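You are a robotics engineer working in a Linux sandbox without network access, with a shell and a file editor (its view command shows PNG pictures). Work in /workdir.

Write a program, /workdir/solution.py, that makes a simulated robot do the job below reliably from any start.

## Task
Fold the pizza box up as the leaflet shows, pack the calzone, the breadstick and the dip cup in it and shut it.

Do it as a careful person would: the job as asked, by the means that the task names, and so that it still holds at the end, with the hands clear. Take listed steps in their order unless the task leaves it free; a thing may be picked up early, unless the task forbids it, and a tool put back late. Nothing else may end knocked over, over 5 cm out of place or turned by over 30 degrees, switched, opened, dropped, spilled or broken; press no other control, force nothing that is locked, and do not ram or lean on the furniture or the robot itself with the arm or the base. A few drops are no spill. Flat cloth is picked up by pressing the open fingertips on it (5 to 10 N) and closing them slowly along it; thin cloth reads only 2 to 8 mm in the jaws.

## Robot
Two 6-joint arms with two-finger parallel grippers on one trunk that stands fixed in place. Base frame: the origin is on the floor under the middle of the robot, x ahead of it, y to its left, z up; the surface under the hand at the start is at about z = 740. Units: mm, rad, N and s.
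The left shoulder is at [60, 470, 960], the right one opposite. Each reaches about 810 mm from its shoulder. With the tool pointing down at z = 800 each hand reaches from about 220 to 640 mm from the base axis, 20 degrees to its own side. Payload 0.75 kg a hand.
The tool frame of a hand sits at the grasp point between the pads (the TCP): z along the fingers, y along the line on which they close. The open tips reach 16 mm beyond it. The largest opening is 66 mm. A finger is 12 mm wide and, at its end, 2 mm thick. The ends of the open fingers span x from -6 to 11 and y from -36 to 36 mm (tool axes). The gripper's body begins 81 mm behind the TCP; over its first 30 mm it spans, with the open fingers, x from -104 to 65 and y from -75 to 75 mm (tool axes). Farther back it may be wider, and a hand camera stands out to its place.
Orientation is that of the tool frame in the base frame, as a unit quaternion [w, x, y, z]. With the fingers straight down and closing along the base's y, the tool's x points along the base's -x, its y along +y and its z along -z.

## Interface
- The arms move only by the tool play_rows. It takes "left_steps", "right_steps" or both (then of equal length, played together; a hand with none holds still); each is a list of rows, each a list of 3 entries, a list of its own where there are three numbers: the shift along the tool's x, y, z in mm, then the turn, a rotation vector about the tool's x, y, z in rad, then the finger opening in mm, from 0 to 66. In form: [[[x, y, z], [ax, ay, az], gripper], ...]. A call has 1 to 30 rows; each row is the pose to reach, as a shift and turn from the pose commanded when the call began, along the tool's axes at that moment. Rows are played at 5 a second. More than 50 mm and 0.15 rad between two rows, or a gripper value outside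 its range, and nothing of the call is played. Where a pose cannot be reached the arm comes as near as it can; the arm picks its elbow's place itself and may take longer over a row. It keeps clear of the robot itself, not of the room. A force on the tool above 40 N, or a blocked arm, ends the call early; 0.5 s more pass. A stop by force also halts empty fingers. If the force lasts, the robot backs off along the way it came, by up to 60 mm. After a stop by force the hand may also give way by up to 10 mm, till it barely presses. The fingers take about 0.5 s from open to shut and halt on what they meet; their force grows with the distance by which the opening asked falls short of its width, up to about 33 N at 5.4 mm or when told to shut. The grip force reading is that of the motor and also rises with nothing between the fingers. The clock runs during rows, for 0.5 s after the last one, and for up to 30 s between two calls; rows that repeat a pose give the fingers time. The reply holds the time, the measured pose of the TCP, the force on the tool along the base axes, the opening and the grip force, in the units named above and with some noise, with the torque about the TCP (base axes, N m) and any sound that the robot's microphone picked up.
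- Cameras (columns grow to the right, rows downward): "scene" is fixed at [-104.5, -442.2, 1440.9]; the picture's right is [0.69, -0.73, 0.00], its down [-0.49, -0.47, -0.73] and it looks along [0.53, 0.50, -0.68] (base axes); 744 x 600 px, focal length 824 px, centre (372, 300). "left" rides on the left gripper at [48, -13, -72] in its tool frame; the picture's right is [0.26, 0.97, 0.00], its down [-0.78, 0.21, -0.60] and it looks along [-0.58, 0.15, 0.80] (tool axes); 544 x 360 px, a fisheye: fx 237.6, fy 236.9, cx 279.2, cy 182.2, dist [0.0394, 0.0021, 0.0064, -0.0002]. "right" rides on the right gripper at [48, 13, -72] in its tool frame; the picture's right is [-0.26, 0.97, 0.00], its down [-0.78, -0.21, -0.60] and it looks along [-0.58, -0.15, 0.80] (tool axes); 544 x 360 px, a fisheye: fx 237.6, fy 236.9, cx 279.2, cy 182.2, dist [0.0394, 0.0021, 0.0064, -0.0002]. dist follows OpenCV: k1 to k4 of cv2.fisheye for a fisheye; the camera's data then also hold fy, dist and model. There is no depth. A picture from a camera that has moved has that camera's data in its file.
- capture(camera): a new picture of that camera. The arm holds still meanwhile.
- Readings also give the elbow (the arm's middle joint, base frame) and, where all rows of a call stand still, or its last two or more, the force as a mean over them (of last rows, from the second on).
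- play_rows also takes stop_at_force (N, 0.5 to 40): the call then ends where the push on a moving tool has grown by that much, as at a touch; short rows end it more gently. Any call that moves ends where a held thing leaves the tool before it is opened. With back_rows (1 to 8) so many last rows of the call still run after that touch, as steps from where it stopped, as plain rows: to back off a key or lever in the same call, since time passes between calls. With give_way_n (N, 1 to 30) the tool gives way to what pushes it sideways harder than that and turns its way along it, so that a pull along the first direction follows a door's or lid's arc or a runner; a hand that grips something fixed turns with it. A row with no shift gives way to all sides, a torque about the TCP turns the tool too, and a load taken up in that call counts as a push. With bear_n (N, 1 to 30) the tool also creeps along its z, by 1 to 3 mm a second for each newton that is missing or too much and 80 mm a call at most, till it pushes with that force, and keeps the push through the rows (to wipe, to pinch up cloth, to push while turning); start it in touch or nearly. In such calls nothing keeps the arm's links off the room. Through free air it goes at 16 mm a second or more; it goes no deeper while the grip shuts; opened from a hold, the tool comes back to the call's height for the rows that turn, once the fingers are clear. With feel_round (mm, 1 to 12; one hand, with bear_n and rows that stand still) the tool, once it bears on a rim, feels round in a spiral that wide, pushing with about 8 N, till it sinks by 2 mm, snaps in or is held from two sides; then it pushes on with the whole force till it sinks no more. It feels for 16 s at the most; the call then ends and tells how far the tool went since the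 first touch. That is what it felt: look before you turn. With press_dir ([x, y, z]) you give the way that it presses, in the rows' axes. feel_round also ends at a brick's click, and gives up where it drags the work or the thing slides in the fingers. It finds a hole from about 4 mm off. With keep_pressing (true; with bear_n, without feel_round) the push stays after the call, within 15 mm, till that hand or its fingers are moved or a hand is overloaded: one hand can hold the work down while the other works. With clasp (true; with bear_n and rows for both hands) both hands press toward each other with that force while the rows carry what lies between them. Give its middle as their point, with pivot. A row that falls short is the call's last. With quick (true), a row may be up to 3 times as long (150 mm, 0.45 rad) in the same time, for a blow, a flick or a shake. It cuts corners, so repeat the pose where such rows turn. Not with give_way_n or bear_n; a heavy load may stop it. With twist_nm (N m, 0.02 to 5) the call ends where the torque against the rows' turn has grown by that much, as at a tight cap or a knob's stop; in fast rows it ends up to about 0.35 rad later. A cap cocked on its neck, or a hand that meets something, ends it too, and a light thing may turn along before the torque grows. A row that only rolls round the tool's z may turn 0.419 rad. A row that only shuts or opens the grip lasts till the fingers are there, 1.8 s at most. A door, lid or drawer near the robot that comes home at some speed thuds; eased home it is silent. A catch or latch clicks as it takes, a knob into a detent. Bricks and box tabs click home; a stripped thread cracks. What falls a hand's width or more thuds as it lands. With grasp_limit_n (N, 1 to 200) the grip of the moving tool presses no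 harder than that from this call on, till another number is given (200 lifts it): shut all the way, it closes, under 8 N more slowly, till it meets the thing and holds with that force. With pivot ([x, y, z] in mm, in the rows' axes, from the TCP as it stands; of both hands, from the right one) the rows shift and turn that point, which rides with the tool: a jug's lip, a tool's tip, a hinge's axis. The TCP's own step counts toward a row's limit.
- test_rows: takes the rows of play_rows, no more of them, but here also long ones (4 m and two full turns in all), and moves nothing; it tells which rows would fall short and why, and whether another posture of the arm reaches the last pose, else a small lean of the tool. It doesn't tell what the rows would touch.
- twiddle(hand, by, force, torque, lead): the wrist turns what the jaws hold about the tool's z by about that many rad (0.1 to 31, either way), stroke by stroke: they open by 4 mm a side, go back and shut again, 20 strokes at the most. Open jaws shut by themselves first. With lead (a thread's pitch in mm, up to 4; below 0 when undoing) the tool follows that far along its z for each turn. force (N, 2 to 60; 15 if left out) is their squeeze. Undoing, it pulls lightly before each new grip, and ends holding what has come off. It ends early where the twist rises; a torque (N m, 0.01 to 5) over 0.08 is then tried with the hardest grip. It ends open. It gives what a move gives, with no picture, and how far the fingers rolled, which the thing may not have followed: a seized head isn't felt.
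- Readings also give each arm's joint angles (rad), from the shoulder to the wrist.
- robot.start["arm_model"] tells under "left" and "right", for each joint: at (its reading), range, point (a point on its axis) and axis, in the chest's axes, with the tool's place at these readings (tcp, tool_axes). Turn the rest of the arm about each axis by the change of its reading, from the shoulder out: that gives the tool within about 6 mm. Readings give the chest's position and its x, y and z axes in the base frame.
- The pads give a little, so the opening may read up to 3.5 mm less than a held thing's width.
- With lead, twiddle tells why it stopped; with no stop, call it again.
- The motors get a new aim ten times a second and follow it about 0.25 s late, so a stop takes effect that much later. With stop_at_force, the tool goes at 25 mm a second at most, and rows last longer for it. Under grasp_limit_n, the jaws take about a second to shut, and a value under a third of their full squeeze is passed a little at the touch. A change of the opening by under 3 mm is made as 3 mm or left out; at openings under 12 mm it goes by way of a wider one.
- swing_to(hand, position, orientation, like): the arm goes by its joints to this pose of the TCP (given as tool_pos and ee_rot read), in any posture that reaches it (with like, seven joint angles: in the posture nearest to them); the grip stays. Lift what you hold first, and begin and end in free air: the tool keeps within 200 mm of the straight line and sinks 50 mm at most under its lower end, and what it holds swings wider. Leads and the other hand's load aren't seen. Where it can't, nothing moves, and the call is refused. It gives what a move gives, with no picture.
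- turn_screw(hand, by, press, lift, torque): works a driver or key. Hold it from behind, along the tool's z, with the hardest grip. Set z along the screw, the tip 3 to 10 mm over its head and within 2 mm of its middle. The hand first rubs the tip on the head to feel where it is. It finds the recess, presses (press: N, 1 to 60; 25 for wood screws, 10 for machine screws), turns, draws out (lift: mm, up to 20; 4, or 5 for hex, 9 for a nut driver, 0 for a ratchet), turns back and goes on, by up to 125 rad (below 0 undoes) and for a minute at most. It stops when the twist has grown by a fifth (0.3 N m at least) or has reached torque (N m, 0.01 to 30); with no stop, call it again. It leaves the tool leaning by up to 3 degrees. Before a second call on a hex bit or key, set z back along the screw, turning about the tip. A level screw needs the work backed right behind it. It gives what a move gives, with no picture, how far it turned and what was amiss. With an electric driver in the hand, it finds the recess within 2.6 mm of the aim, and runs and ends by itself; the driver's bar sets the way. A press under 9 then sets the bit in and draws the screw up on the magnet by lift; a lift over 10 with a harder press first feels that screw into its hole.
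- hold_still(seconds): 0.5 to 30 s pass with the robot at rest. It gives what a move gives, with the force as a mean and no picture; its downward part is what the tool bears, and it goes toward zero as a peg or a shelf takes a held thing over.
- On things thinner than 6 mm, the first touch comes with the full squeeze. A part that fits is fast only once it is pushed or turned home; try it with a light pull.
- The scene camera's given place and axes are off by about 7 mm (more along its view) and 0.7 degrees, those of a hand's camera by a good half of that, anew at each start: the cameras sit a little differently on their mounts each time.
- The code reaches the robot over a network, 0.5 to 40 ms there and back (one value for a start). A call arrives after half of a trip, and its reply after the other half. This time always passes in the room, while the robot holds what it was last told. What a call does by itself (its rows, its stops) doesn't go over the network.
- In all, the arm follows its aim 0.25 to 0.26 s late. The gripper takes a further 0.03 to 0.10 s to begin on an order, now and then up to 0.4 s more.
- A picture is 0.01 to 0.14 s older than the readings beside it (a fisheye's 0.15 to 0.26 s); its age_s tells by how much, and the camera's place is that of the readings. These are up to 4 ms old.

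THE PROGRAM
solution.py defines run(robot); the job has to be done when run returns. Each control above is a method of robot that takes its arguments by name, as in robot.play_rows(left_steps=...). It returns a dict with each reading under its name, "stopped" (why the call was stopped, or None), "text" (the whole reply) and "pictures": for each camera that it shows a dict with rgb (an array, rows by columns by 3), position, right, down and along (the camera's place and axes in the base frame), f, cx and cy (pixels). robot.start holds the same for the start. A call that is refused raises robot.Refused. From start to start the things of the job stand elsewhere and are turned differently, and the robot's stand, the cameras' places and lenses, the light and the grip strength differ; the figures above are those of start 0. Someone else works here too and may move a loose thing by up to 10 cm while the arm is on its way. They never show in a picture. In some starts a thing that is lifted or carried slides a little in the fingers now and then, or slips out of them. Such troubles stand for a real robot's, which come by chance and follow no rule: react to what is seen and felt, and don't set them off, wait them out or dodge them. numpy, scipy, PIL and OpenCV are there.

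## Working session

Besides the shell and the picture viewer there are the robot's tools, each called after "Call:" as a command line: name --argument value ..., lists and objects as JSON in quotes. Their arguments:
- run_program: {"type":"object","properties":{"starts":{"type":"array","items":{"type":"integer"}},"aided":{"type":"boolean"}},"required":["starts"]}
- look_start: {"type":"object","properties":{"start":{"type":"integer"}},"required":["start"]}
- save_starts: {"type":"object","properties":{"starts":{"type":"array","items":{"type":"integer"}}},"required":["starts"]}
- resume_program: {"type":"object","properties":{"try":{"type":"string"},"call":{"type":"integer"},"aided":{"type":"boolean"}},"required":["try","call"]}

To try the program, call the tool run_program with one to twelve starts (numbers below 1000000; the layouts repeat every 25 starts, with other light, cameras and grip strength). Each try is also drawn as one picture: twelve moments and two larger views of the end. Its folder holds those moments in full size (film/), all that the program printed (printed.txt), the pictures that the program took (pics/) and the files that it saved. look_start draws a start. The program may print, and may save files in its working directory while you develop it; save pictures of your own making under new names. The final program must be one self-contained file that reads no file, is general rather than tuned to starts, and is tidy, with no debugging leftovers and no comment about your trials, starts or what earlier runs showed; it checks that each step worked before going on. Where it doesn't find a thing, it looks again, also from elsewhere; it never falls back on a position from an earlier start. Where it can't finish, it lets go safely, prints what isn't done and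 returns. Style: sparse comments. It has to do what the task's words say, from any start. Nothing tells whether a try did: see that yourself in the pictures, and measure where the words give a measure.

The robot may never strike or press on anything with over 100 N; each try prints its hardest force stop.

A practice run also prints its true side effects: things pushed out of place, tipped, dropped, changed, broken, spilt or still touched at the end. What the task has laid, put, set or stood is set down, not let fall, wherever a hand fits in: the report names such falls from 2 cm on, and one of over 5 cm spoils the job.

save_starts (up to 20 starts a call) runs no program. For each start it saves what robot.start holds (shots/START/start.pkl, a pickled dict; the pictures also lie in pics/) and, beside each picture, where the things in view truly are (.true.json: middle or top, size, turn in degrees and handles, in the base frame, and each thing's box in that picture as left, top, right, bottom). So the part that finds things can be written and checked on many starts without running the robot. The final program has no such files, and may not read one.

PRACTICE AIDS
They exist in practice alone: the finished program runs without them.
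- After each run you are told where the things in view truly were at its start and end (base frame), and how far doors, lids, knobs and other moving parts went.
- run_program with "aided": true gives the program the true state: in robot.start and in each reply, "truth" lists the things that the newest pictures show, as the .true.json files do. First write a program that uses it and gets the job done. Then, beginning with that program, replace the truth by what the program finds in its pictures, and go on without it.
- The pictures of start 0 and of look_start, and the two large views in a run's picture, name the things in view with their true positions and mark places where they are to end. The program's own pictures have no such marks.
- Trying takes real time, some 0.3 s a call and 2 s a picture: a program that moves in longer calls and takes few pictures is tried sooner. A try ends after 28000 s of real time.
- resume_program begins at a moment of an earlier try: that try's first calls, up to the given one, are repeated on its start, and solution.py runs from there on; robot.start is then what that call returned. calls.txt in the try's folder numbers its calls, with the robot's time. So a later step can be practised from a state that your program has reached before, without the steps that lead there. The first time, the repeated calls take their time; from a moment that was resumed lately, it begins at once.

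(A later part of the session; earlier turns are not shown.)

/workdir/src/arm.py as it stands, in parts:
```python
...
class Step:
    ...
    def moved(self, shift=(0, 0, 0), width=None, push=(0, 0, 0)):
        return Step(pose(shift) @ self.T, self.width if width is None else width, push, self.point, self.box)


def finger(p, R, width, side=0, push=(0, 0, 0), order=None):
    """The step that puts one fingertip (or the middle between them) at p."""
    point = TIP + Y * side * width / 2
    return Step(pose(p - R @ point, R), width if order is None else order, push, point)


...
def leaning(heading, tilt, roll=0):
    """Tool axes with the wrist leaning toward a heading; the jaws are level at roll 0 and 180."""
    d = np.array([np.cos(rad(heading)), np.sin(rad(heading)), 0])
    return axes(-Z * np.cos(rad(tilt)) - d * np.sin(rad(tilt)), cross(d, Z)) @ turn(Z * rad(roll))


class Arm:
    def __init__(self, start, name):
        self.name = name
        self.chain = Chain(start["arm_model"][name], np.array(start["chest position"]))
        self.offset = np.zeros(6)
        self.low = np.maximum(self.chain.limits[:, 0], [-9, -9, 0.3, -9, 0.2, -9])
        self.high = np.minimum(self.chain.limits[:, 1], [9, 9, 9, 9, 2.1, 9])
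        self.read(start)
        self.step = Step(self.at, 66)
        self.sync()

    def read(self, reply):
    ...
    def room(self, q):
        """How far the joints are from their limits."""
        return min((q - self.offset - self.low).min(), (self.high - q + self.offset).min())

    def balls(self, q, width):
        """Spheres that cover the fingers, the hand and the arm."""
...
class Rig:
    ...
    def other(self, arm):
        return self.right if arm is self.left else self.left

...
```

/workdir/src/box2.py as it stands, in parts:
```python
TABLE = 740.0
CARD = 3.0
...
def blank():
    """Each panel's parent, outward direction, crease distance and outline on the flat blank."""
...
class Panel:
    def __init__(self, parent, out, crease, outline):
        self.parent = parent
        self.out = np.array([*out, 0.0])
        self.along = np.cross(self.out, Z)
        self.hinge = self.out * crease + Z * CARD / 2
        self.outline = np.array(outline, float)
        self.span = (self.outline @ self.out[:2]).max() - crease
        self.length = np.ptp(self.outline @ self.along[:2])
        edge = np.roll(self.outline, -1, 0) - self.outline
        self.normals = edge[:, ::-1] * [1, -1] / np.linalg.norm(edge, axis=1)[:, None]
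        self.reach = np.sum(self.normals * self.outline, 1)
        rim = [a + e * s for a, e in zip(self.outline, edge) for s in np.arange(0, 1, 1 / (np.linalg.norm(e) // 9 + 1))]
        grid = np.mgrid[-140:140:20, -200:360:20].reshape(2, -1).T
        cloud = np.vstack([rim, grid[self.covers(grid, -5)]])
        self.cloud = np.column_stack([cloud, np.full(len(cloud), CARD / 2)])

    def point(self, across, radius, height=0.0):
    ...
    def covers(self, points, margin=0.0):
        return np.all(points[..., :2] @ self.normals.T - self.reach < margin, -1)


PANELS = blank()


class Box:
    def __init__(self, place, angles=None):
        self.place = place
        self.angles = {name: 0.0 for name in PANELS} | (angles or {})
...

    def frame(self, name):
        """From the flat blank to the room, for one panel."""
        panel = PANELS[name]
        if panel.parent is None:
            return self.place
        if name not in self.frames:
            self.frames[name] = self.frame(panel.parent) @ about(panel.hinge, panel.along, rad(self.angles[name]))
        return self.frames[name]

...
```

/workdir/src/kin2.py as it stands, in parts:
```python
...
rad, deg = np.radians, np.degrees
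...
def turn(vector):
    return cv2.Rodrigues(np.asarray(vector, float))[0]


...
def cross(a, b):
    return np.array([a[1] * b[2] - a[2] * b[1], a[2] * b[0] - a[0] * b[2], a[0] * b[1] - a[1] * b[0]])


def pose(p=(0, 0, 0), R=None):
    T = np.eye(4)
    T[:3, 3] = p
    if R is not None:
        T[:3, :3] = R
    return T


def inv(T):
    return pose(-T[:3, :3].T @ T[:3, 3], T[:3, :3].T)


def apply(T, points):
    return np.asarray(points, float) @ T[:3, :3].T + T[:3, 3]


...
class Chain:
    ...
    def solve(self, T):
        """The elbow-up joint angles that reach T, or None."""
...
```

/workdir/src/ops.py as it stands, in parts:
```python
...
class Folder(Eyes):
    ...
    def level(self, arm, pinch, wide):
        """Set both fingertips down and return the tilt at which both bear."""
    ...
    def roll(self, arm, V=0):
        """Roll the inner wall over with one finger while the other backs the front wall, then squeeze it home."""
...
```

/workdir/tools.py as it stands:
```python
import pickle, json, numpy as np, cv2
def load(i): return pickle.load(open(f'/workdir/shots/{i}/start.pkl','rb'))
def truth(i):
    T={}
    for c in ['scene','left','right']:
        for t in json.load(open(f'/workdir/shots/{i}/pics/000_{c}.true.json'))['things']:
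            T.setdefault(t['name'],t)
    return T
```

View /workdir/v/a.png

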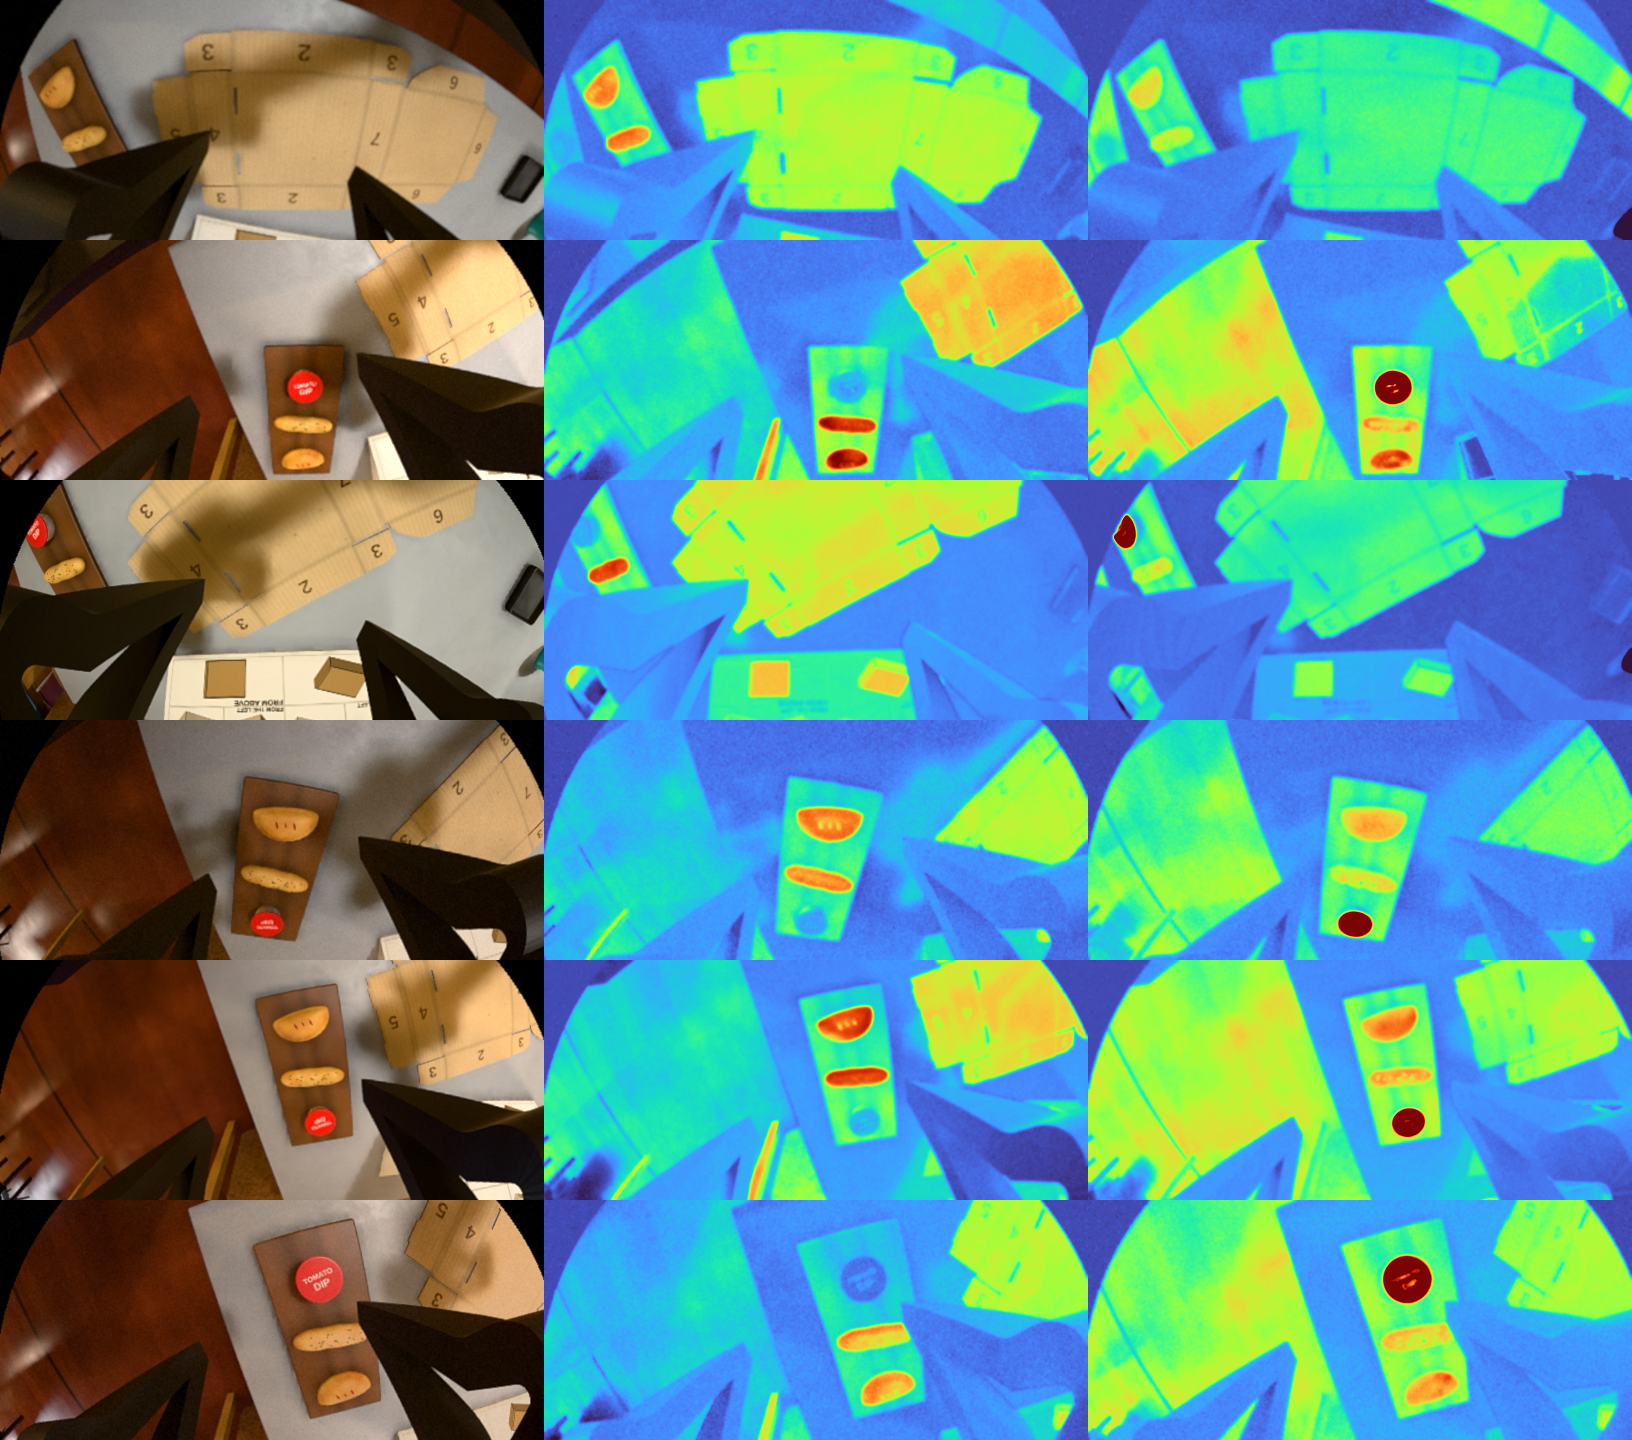

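```bash
cd /workdir
python3 - <<'E'
s=open('/workdir/src/box2.py').read()
s=s.replace('''        rim = [a + e * s for a, e in zip(self.outline, edge) for s in np.arange(0, 1, 1 / (np.linalg.norm(e) // 9 + 1))]
        grid = np.mgrid[-140:140:20, -200:360:20].reshape(2, -1).T
        cloud = np.vstack([rim, grid[self.covers(grid, -5)]])
        self.cloud = np.column_stack([cloud, np.full(len(cloud), CARD / 2)])
''','''        rim = [np.linspace(a, a + e, int(np.linalg.norm(e) / 9) + 1, endpoint=False) for a, e in zip(self.outline, edge)]
        grid = np.mgrid[-140:140:20, -200:360:20].reshape(2, -1).T
        self.rim = np.insert(np.vstack(rim), 2, CARD / 2, 1)
        self.cloud = np.insert(np.vstack([*rim, grid[self.covers(grid, -5)]]), 2, CARD / 2, 1)
''')
s=s.replace('''PANELS = blank()
''','''PANELS = blank()
CREASES = list(PANELS)[1:]
RIM = np.vstack([panel.rim for panel in PANELS.values()])
RIM_STEP = np.vstack([np.roll(panel.rim, -1, 0) - panel.rim for panel in PANELS.values()])
RIM_PANEL = np.concatenate([[i] * len(panel.rim) for i, panel in enumerate(PANELS.values())])
''')
s=s.replace('''    def frame(self, name):
''','''    def varied(self, x):
        """Shifted (mm) and turned (degrees) in its own axes, and with each crease bent further."""
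        return Box(self.place @ pose(x[:3], turn(rad(x[3:6]))), {name: self.angles[name] + a for name, a in zip(CREASES, x[6:])})

    def on_table(self):
        return Box(pose([*self.place[:2, 3], TABLE], turn(Z * rad(self.yaw))), self.angles)

    @property
    def yaw(self):
        return deg(np.arctan2(self.place[1, 0], self.place[0, 0]))

    def rim_frames(self):
        return np.array([self.frame(name) for name in PANELS])[RIM_PANEL]

    def frame(self, name):
''')
open('/workdir/src/box2.py','w').write(s)
E
cat > src/view.py <<'E'
def each(frames, points):
    return np.einsum("nij,nj->ni", frames[:, :3, :3], points) + frames[:, :3, 3]


def sample(image, pixels):
    pixels = np.clip(pixels, -9, 9999).astype(np.float32)
    return cv2.remap(image, pixels[..., 0], pixels[..., 1], cv2.INTER_LINEAR)


def spread(shift, yaw, height=1.0, tilt=0.25, creases={}):
    """How far the box may be from where it is thought to be, in the terms of Box.varied."""
    return np.array([shift, shift, height, tilt, tilt, yaw] + [creases.get(name, 0) for name in CREASES], float)


class View:
    """A hand camera's picture. Green minus blue tells card from table, in shade as well as in light."""

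    def __init__(self, picture, arm, other):
        self.lens, self.arm, self.q = picture, arm, arm.q
        self.read = pose(picture["position"], np.column_stack([picture[key] for key in ("right", "down", "along")]))
        self.camera = self.placed(arm.offset, arm.mount)
        red, green, blue = cv2.split(cv2.GaussianBlur(picture["rgb"].astype(np.float32), (0, 0), 0.7))
        self.yellow, self.red, self.bright = green - blue, red - green, red
        self.clear = self.unhidden(other) * (red > 40).astype(np.float32)
        tan = (self.yellow > 42) & (self.red < 0.9 * self.yellow) & (self.clear > 0)
        self.level = np.median(self.yellow[tan]) if tan.any() else 60.0
        reddish = np.clip(self.red - 0.85 * self.yellow - 4, 0, None)
        self.card = np.clip((self.yellow - 2 * reddish - 10) / (self.level - 10), 0, 1.1).astype(np.float32)
        self.vote = np.clip(3 * self.card - 1.8, -1, 1) * self.clear

    def placed(self, offset, mount):
        """The camera's true pose, given the errors of the joint readings and of its mount."""
        tool = self.arm.chain.tool
        return tool(self.q + offset) @ inv(tool(self.q)) @ self.read @ pose(mount[:3], turn(mount[3:]))

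    def project(self, points):
        p = (points - self.camera[:3, 3]) @ self.camera[:3, :3]
        off = np.hypot(p[..., 0], p[..., 1]) + 1e-9
        angle = np.minimum(np.arctan2(off, p[..., 2]), 1.9)
        scale = angle * np.polyval([*self.lens["dist"][::-1], 1], angle ** 2) / off
        return p[..., :2] * scale[..., None] * [self.lens["f"], self.lens["fy"]] + [self.lens["cx"], self.lens["cy"]]

    def unhidden(self, other):
        """Where neither the own fingers nor the other arm are in the way."""
        mask = np.ones(self.bright.shape, np.uint8)
        s = np.linspace(-2, 85, 30)
        for side in (-1, 1):
            edges = [np.column_stack([x, side * (self.arm.width / 2 + y), 16 - s])
                     for x in (-6 - 0.4 * s, 11 + 0.24 * s) for y in (0.05 * s - 2, 5 + 0.5 * s)]
            outline = self.project(apply(self.arm.at, np.vstack(edges)))
            cv2.fillConvexPoly(mask, cv2.convexHull(outline.astype(np.int32)), 0)
        centres, radii = other.balls(other.q + other.offset, other.width)
        sizes = 1.15 * self.lens["f"] * (radii + 4) / np.linalg.norm(centres - self.camera[:3, 3], axis=1)
        for pixel, size in zip(self.project(centres).astype(int).tolist(), sizes):
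            cv2.circle(mask, pixel, int(size), 0, -1)
        return mask

    def silhouette(self, box, shrink=1):
        pixels = ((self.project(each(box.rim_frames(), RIM)) + 0.5) / shrink - 0.5) * 8
        mask = np.zeros(np.array(self.vote.shape) // shrink, np.uint8)
        for outline in np.split(pixels.astype(np.int32), np.flatnonzero(np.diff(RIM_PANEL)) + 1):
            cv2.fillPoly(mask, [outline], 1, shift=3)
        return mask

    def search(self, box, sigma, rounds=9, crowd=90):
        """The variation of the box whose silhouette covers the most card and the least else."""
        vote = cv2.resize(self.vote, np.array(self.vote.shape[::-1]) // 2, interpolation=cv2.INTER_AREA)
        random, free = np.random.default_rng(0), sigma > 3
        best, width = np.zeros((1, len(sigma))), sigma * free
        for _ in range(rounds):
            tries = np.vstack([best, best[random.integers(len(best), size=crowd)] + width * random.normal(size=(crowd, len(sigma)))])
            score = [np.sum(vote * self.silhouette(box.varied(x), 2)) - 2 * np.sum((x[free] / sigma[free]) ** 2) for x in tries]
            best = tries[np.argsort(score)[::-1][:8]]
            width = 0.4 * width + 0.4 * best.std(0)
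        return best[0]

    def edges(self, box, radius):
        """Points of the box's outline: where on the blank, where seen, the outward direction, and whether found."""
        frames, flat = box.rim_frames(), RIM + RIM_STEP / 2
        outward = np.cross(RIM_STEP, Z)
        eye = np.einsum("nji,nj->ni", frames[:, :3, :3], self.camera[:3, 3] - each(frames, flat))
        flat[:, 2] -= CARD / 2 * np.sign(np.sum(eye * outward, 1) * eye[:, 2])
        pixels = self.project(each(frames, flat))
        along = self.project(each(frames, flat + 0.01 * RIM_STEP)) - pixels
        along /= np.linalg.norm(along, axis=1)[:, None] + 1e-12
        normal = along[:, ::-1] * [-1, 1] * np.sign(eye[:, 2:])
        s = np.arange(-radius - 3, radius + 3.1, 0.5)
        line = pixels[:, None] + normal[:, None] * s[:, None]
        mask = self.silhouette(box).astype(np.float32)
        around = pixels[:, None] + normal[:, None] * np.array([-3, 2.5, 5])[:, None]
        shown = np.all(np.abs(sample(mask, around) - [1, 0, 0]) < 0.1, 1) & np.all(sample(self.clear, around) > 0.99, 1)
        card = np.mean([sample(self.card, line + k * along[:, None]) for k in (-1.5, 0, 1.5)], 0)
        clear = sample(self.clear, line) > 0.99
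        slope = card[:, 4:-8] - card[:, 8:-4]
        fitting = (card[:, :-12] > 0.65) & (card[:, 12:] < 0.55) & clear[:, :-12] & clear[:, 12:]
        score = slope * fitting * np.exp(-0.5 * (s[6:-6] / radius) ** 2)
        i, k = np.arange(len(flat)), np.clip(score.argmax(1), 1, score.shape[1] - 2)
        a, b, c = slope[i, k - 1], slope[i, k], slope[i, k + 1]
        offset = s[6:-6][k] + 0.5 * np.clip(0.5 * (a - c) / np.minimum(a - 2 * b + c, -1e-6), -1, 1)
        return flat, pixels + normal * offset[:, None], normal, shown, shown & (score[i, k] > 0.12)

    def fit(self, box, sigma, x=None, radii=(9, 6, 4, 3, 3)):
        """Fit the box's outline to the picture's edges."""
        x = np.zeros(len(sigma)) if x is None else x
        free = np.diag(sigma)[sigma > 0]
        for radius in radii:
            flat, seen, normal, shown, found = self.edges(box.varied(x), radius)

            def miss(x):
                return np.sum((self.project(each(box.varied(x).rim_frames(), flat)) - seen) * normal, 1)[found]

            for _ in range(2):
                error = miss(x)
                J = np.array([(miss(x + 1e-3 * d) - error) * 1e3 for d in free])
                weight = (radius / 3) ** -2 / (1 + (error * 3 / radius) ** 2) ** 2
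                information = J * weight @ J.T + np.eye(len(free))
                x = x - np.linalg.solve(information, J * weight @ error + x[sigma > 0] / sigma[sigma > 0]) @ free
        return Fit(box.varied(x), np.sum(np.abs(miss(x)) < 1.5), shown.sum(), free.T @ np.linalg.inv(information) @ free)


class Fit:
    def __init__(self, box, hits, shown, covariance):
        self.box, self.hits, self.share, self.covariance = box, hits, hits / max(shown, 1), covariance
E
cat > vt.py <<'E'
"""Offline vision helpers."""
from tools import *
import time
for f in ("kin2","box2","arm","view"): exec(open(f"/workdir/src/{f}.py").read())
np.set_printoptions(suppress=True,precision=1,linewidth=200)
def draw(v,box,extra=None):
    im=(255*(v.lens['rgb']/255)**.8).astype(np.uint8).copy()
    im[v.clear==0]=im[v.clear==0]//2+np.array([0,0,60],np.uint8)
    flat,seen,normal,shown,found=v.edges(box,3)
    px=v.project(each(box.rim_frames(),flat))
    for p,s,f in zip(px,shown,found):
        if abs(p).max()<2000: cv2.circle(im,tuple((p*16).astype(int)),20 if s else 8,(0,255,0) if f else (255,0,0) if s else (0,0,255),-1,16,4)
    if extra: cv2.putText(im,extra,(5,350),0,.5,(255,255,255))
    return im
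def sheet(ims,cols=3,path='/workdir/v/a.png'):
    ims=list(ims)+[ims[0]*0]*(-len(ims)%cols)
    cv2.imwrite(path,np.vstack([np.hstack(ims[k:k+cols]) for k in range(0,len(ims),cols)])[...,::-1])
E
sed -i 's/        self.offset = np.zeros(6)/        self.offset, self.mount = np.zeros(6), np.zeros(6)/' src/arm.py
cat > a_.py <<'E'
from vt import *
ims=[]
for i in range(25):
    d=load(i); t=truth(i)['pizza box']; L,R=Arm(d,'left'),Arm(d,'right')
    t0=time.time()
    v=View(d['pictures']['left'],L,R)
    box=Box(pose([400,120,740]))
    x=v.search(box,spread(80,30,2,2),12,150)
    b=box.varied(x)
    f=v.fit(b,spread(20,8,20,5),radii=(24,18,12,8,5,3,3))
    print(i,t['centre'][:2],t['yaw'],b.place[:2,3],round(b.yaw),f.box.place[:3,3],round(f.box.yaw),f.hits,'%.2f'%f.share,v.level.round(),'%.1fs'%(time.time()-t0))
    ims.append(draw(v,f.box,str(i)))
sheet([ims[k] for k in (0,1,10,15,17,22)])
E
python3 a_.py
```

```text
0 [416.0, 110.0] 11.0 [431.4 104.6] 12 [428.5 106.5 739.2] 12 140 0.99 52.0 0.6s
1 [447.0, 127.0] 39.0 [460.2 126.8] 35 [458.5 125.1 743.2] 36 141 1.00 60.0 0.6s
2 [382.0, 43.0] -19.0 [368.7  28.5] -19 [370.   29.6 735.2] -18 112 0.97 49.0 0.6s
3 [492.0, 129.0] -5.0 [497.5 118.9] -6 [496.2 120.1 739.6] -6 134 0.99 47.0 0.6s
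4 [412.0, 115.0] 11.0 [415.4 130.6] 10 [414.1 127.6 737.7] 10 143 0.99 58.0 0.6s
5 [321.0, 192.0] 21.0 [294.9 177.3] 19 [299.8 180.8 740.5] 19 106 0.91 53.0 0.6s
6 [439.0, 220.0] -2.0 [450.8 216.7] -2 [448.6 216.3 743.3] -2 129 0.98 57.0 0.6s
7 [483.0, 43.0] 2.0 [491.   49.5] 5 [490.1  52.7 732.8] 5 130 1.00 49.0 0.6s
8 [338.0, 118.0] 2.0 [336.5 142.7] 6 [335.1 139.8 735.8] 7 151 0.97 56.0 0.6s
9 [389.0, 76.0] 35.0 [374.4  88. ] 34 [375.2  85.1 735.1] 34 137 0.95 48.0 0.6s
10 [375.0, 163.0] 44.0 [341.2 158.4] 46 [344.2 159.1 743.7] 47 96 0.98 58.0 0.6s
11 [381.0, 62.0] 21.0 [384.7  66. ] 21 [382.1  65.3 742.5] 21 141 0.99 53.0 0.6s
12 [405.0, 228.0] 7.0 [406.4 252.7] 6 [405.3 246.8 736.1] 6 138 0.99 55.0 0.6s
13 [397.0, 9.0] 4.0 [409.9  14. ] 1 [407.7  10.5 743.2] 2 120 0.99 52.0 0.6s
14 [453.0, 112.0] -16.0 [431.8 128.8] -13 [429.1 126.2 740.3] -13 122 0.99 61.0 0.6s
15 [442.0, 237.0] 43.0 [433.1 231.4] 44 [432.5 232.1 737.4] 45 142 0.92 71.0 0.6s
16 [424.0, 203.0] 37.0 [436.7 182.4] 33 [432.8 185.9 742.8] 33 134 0.91 60.0 0.6s
17 [393.0, 79.0] 10.0 [396.5 104.4] 10 [395.4  99.6 742.6] 10 149 1.00 60.0 0.6s
18 [390.0, 94.0] -2.0 [437.9 107. ] -5 [433.2 101.5 753.7] -5 126 0.98 60.0 0.6s
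19 [398.0, 120.0] 6.0 [388.8 124. ] 12 [386.1 126.5 732.4] 12 149 1.00 55.0 0.6s
20 [389.0, 149.0] -12.0 [386.2 158. ] -12 [385.4 155.2 740.9] -11 114 0.95 55.0 0.6s
21 [436.0, 244.0] -33.0 [430.4 229.9] -32 [429.8 231.3 737. ] -32 119 1.00 58.0 0.6s
22 [489.0, 179.0] 12.0 [492.9 172.5] 7 [492.9 173.5 734. ] 7 121 0.96 59.0 0.6s
23 [321.0, 176.0] -7.0 [308.3 144.9] -9 [312.6 153.6 733.7] -7 115 0.97 55.0 0.6s
24 [491.0, 118.0] -9.0 [503.2 130.3] -9 [501.8 127.8 738.8] -8 124 1.00 46.0 0.6s
```

View /workdir/v/a.png

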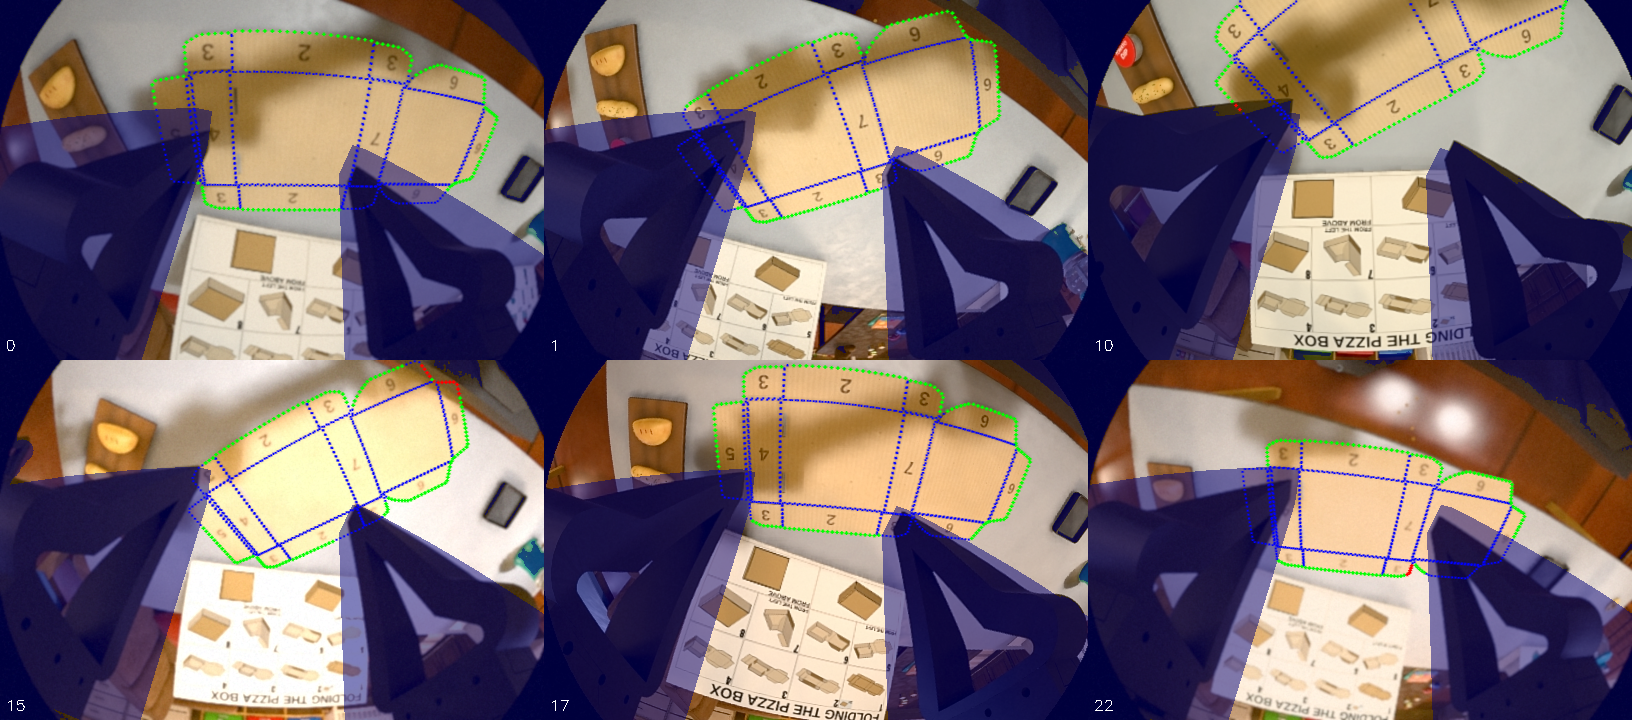

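```bash
cd /workdir && cat > a_.py <<'E'
from vt import *
ims=[]
for i in range(25):
    d=load(i); t=truth(i)['pizza box']; L,R=Arm(d,'left'),Arm(d,'right')
    v=View(d['pictures']['left'],L,R)
    box=Box(pose([400,120,740]))
    b=box.varied(v.search(box,spread(80,30,2,2),12,150))
    f=v.fit(b,spread(20,8,20,5),radii=(24,18,12,8,5,3,3))
    B=pose([*t['centre'][:2],740],turn(Z*rad(t['yaw'])))
    v.camera=B@inv(f.box.place)@v.camera
    gx,gy=np.mgrid[850:100:-4,750:-450:-4]
    px=v.project(np.dstack([gx,gy,0*gx+740.]))
    im=sample(v.lens['rgb'],px)
    for x in (200,300,400,500,600,700): im[(850-x)//4,::3]=(0,255,0)
    for y in (-200,0,200,400,600): im[::3,(750-y)//4]=(0,255,255)
    cv2.putText(im,str(i),(2,14),0,.5,(255,255,255))
    ims.append(im)
sheet(ims,5)
E
python3 a_.py
```

```text
(no output)
```

View /workdir/v/a.png

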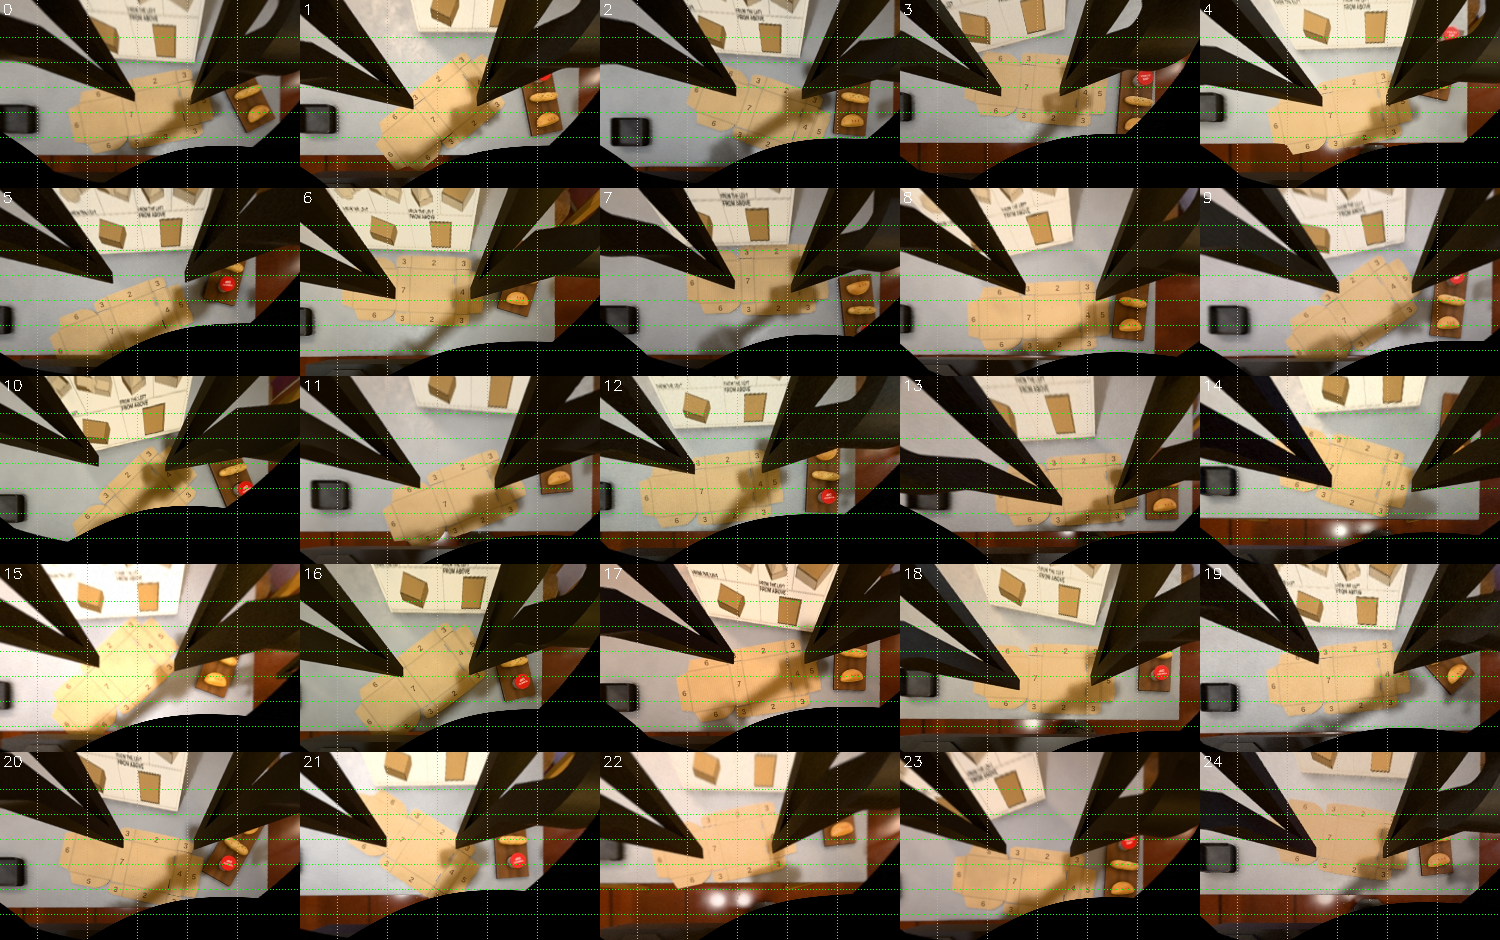

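```bash
cd /workdir && cat > a_.py <<'E'
from vt import *
for i in range(25):
    d=load(i); t=truth(i); R=Arm(d,'right'); o=[]
    for n in ('calzone','breadstick','dip cup'):
        if n not in t: o.append('   -'); continue
        c=np.array(t[n]['centre']); yaw=t[n]['yaw']
        best=None
        for tilt,side in sorted([(a,b) for a in range(0,46,5) for b in (0,4,8,12,16,20,25)],key=lambda p:p[0]+6*p[1]):
            for y in ([yaw] if n!='dip cup' else range(0,180,15)):
              for s in (0,180):
                for sg in (1,-1):
                    Rm=leaning(y+s,tilt); Rm=turn(cross(Rm[:,1],Z)*rad(side*sg))@Rm
                    for r in (0,180):
                        st=finger(c-Z*6,Rm@turn(Z*rad(r)),40)
                        q=R.chain.solve(st.T); q2=R.chain.solve(st.moved(Z*60).T)
                        if q is not None and q2 is not None and R.room(q)>.04 and best is None: best=(tilt,side)
            if best: break
        o.append(f"{n[:3]} {c[:2].astype(int)} y{yaw:.0f} d{np.linalg.norm(c[:2]-[60,-470]):.0f} {best}")
    print(i,' | '.join(o))
E
python3 a_.py
```

```text
0 cal [ 398 -261] y-55 d397 (0, 0) | bre [ 474 -222] y-68 d483 (0, 0) | dip [ 545 -185] y-52 d563 (0, 0)
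1 cal [ 373 -224] y-71 d398 (0, 0) | bre [ 456 -206] y-84 d476 (0, 0) | dip [ 534 -190] y-68 d551 (0, 0)
2 cal [ 368 -244] y-88 d382 (0, 0) | bre [ 453 -251] y-101 d450 (0, 0) | dip [ 533 -258] y-85 d518 (0, 0)
3 cal [ 356 -176] y-87 d417 (0, 0) | bre [ 441 -181] y-100 d478 (0, 0) | dip [ 521 -187] y-84 d541 (0, 0)
4 cal [ 512 -184] y-96 d535 (0, 0) | bre [ 595 -203] y-109 d598 (0, 0) | dip [ 673 -222] y-93 d661 (20, 0)
5 cal [ 613 -174] y83 d627 (20, 0) | bre [ 530 -153] y70 d567 (0, 0) | dip [ 453 -133] y86 d518 (0, 0)
6 cal [ 403 -109] y-100 d498 (0, 0) | bre [ 485 -133] y-113 d542 (0, 0) | dip [ 561 -157] y-97 d591 (0, 0)
7 cal [ 444 -265] y104 d435 (0, 0) | bre [ 360 -276] y91 d357 (0, 0) | dip [ 280 -285] y107 d287 (0, 0)
8 cal [ 303 -161] y-88 d393 (0, 0) | bre [ 388 -168] y-101 d446 (0, 0) | dip [ 468 -175] y-85 d503 (0, 0)
9 cal [ 311 -232] y-89 d346 (0, 0) | bre [ 395 -241] y-102 d406 (0, 0) | dip [ 475 -250] y-86 d470 (0, 0)
10 cal [ 547 -125] y120 d597 (5, 0) | bre [ 469 -158] y107 d514 (0, 0) | dip [ 395 -189] y123 d437 (0, 0)
11 cal [ 437 -268] y-78 d428 (0, 0) | bre [ 522 -260] y-91 d507 (0, 0) | dip [ 602 -252] y-75 d584 (0, 0)
12 cal [ 531 -136] y95 d577 (0, 0) | bre [ 446 -133] y82 d512 (0, 0) | dip [ 366 -131] y98 d457 (0, 0)
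13 cal [ 331 -291] y-83 d325 (0, 0) | bre [ 416 -290] y-96 d399 (0, 0) | dip [ 496 -290] y-80 d472 (0, 0)
14 cal [ 544 -256] y-88 d529 (0, 0) | bre [ 628 -264] y-101 d604 (5, 0) | dip [ 708 -271] y-85 d678 (25, 0)
15 cal [ 391 -105] y-103 d493 (0, 0) | bre [ 471 -133] y-116 d531 (0, 0) | dip [ 546 -160] y-100 d576 (0, 0)
16 cal [535 -70] y112 d621 (10, 4) | bre [453 -92] y99 d545 (0, 0) | dip [ 375 -112] y115 d477 (0, 0)
17 cal [ 401 -242] y-85 d410 (0, 0) | bre [ 486 -245] y-98 d482 (0, 0) | dip [ 566 -248] y-82 d553 (0, 0)
18 cal [ 569 -267] y95 d548 (0, 0) | bre [ 485 -264] y82 d472 (0, 0) | dip [ 405 -262] y98 d403 (0, 0)
19 cal [ 407 -257] y-42 d407 (0, 0) | bre [ 471 -201] y-55 d491 (0, 0) | dip [ 531 -148] y-39 d571 (0, 0)
20 cal [ 540 -218] y67 d542 (0, 0) | bre [ 466 -176] y54 d501 (0, 0) | dip [ 396 -137] y70 d473 (0, 0)
21 cal [571 -77] y101 d645 (15, 8) | bre [486 -83] y88 d576 (0, 0) | dip [407 -88] y104 d516 (0, 0)
22 cal [ 532 -199] y-77 d544 (0, 0) | bre [ 616 -189] y-90 d623 (20, 0) | dip [ 695 -181] y-74 d698 (30, 0)
23 cal [ 304 -124] y-86 d423 (0, 0) | bre [ 389 -129] y-99 d474 (0, 0) | dip [ 469 -134] y-83 d529 (0, 0)
24 cal [ 417 -189] y-77 d454 (0, 0) | bre [ 502 -180] y-90 d529 (0, 0) | dip [ 581 -172] y-74 d600 (5, 0)
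```

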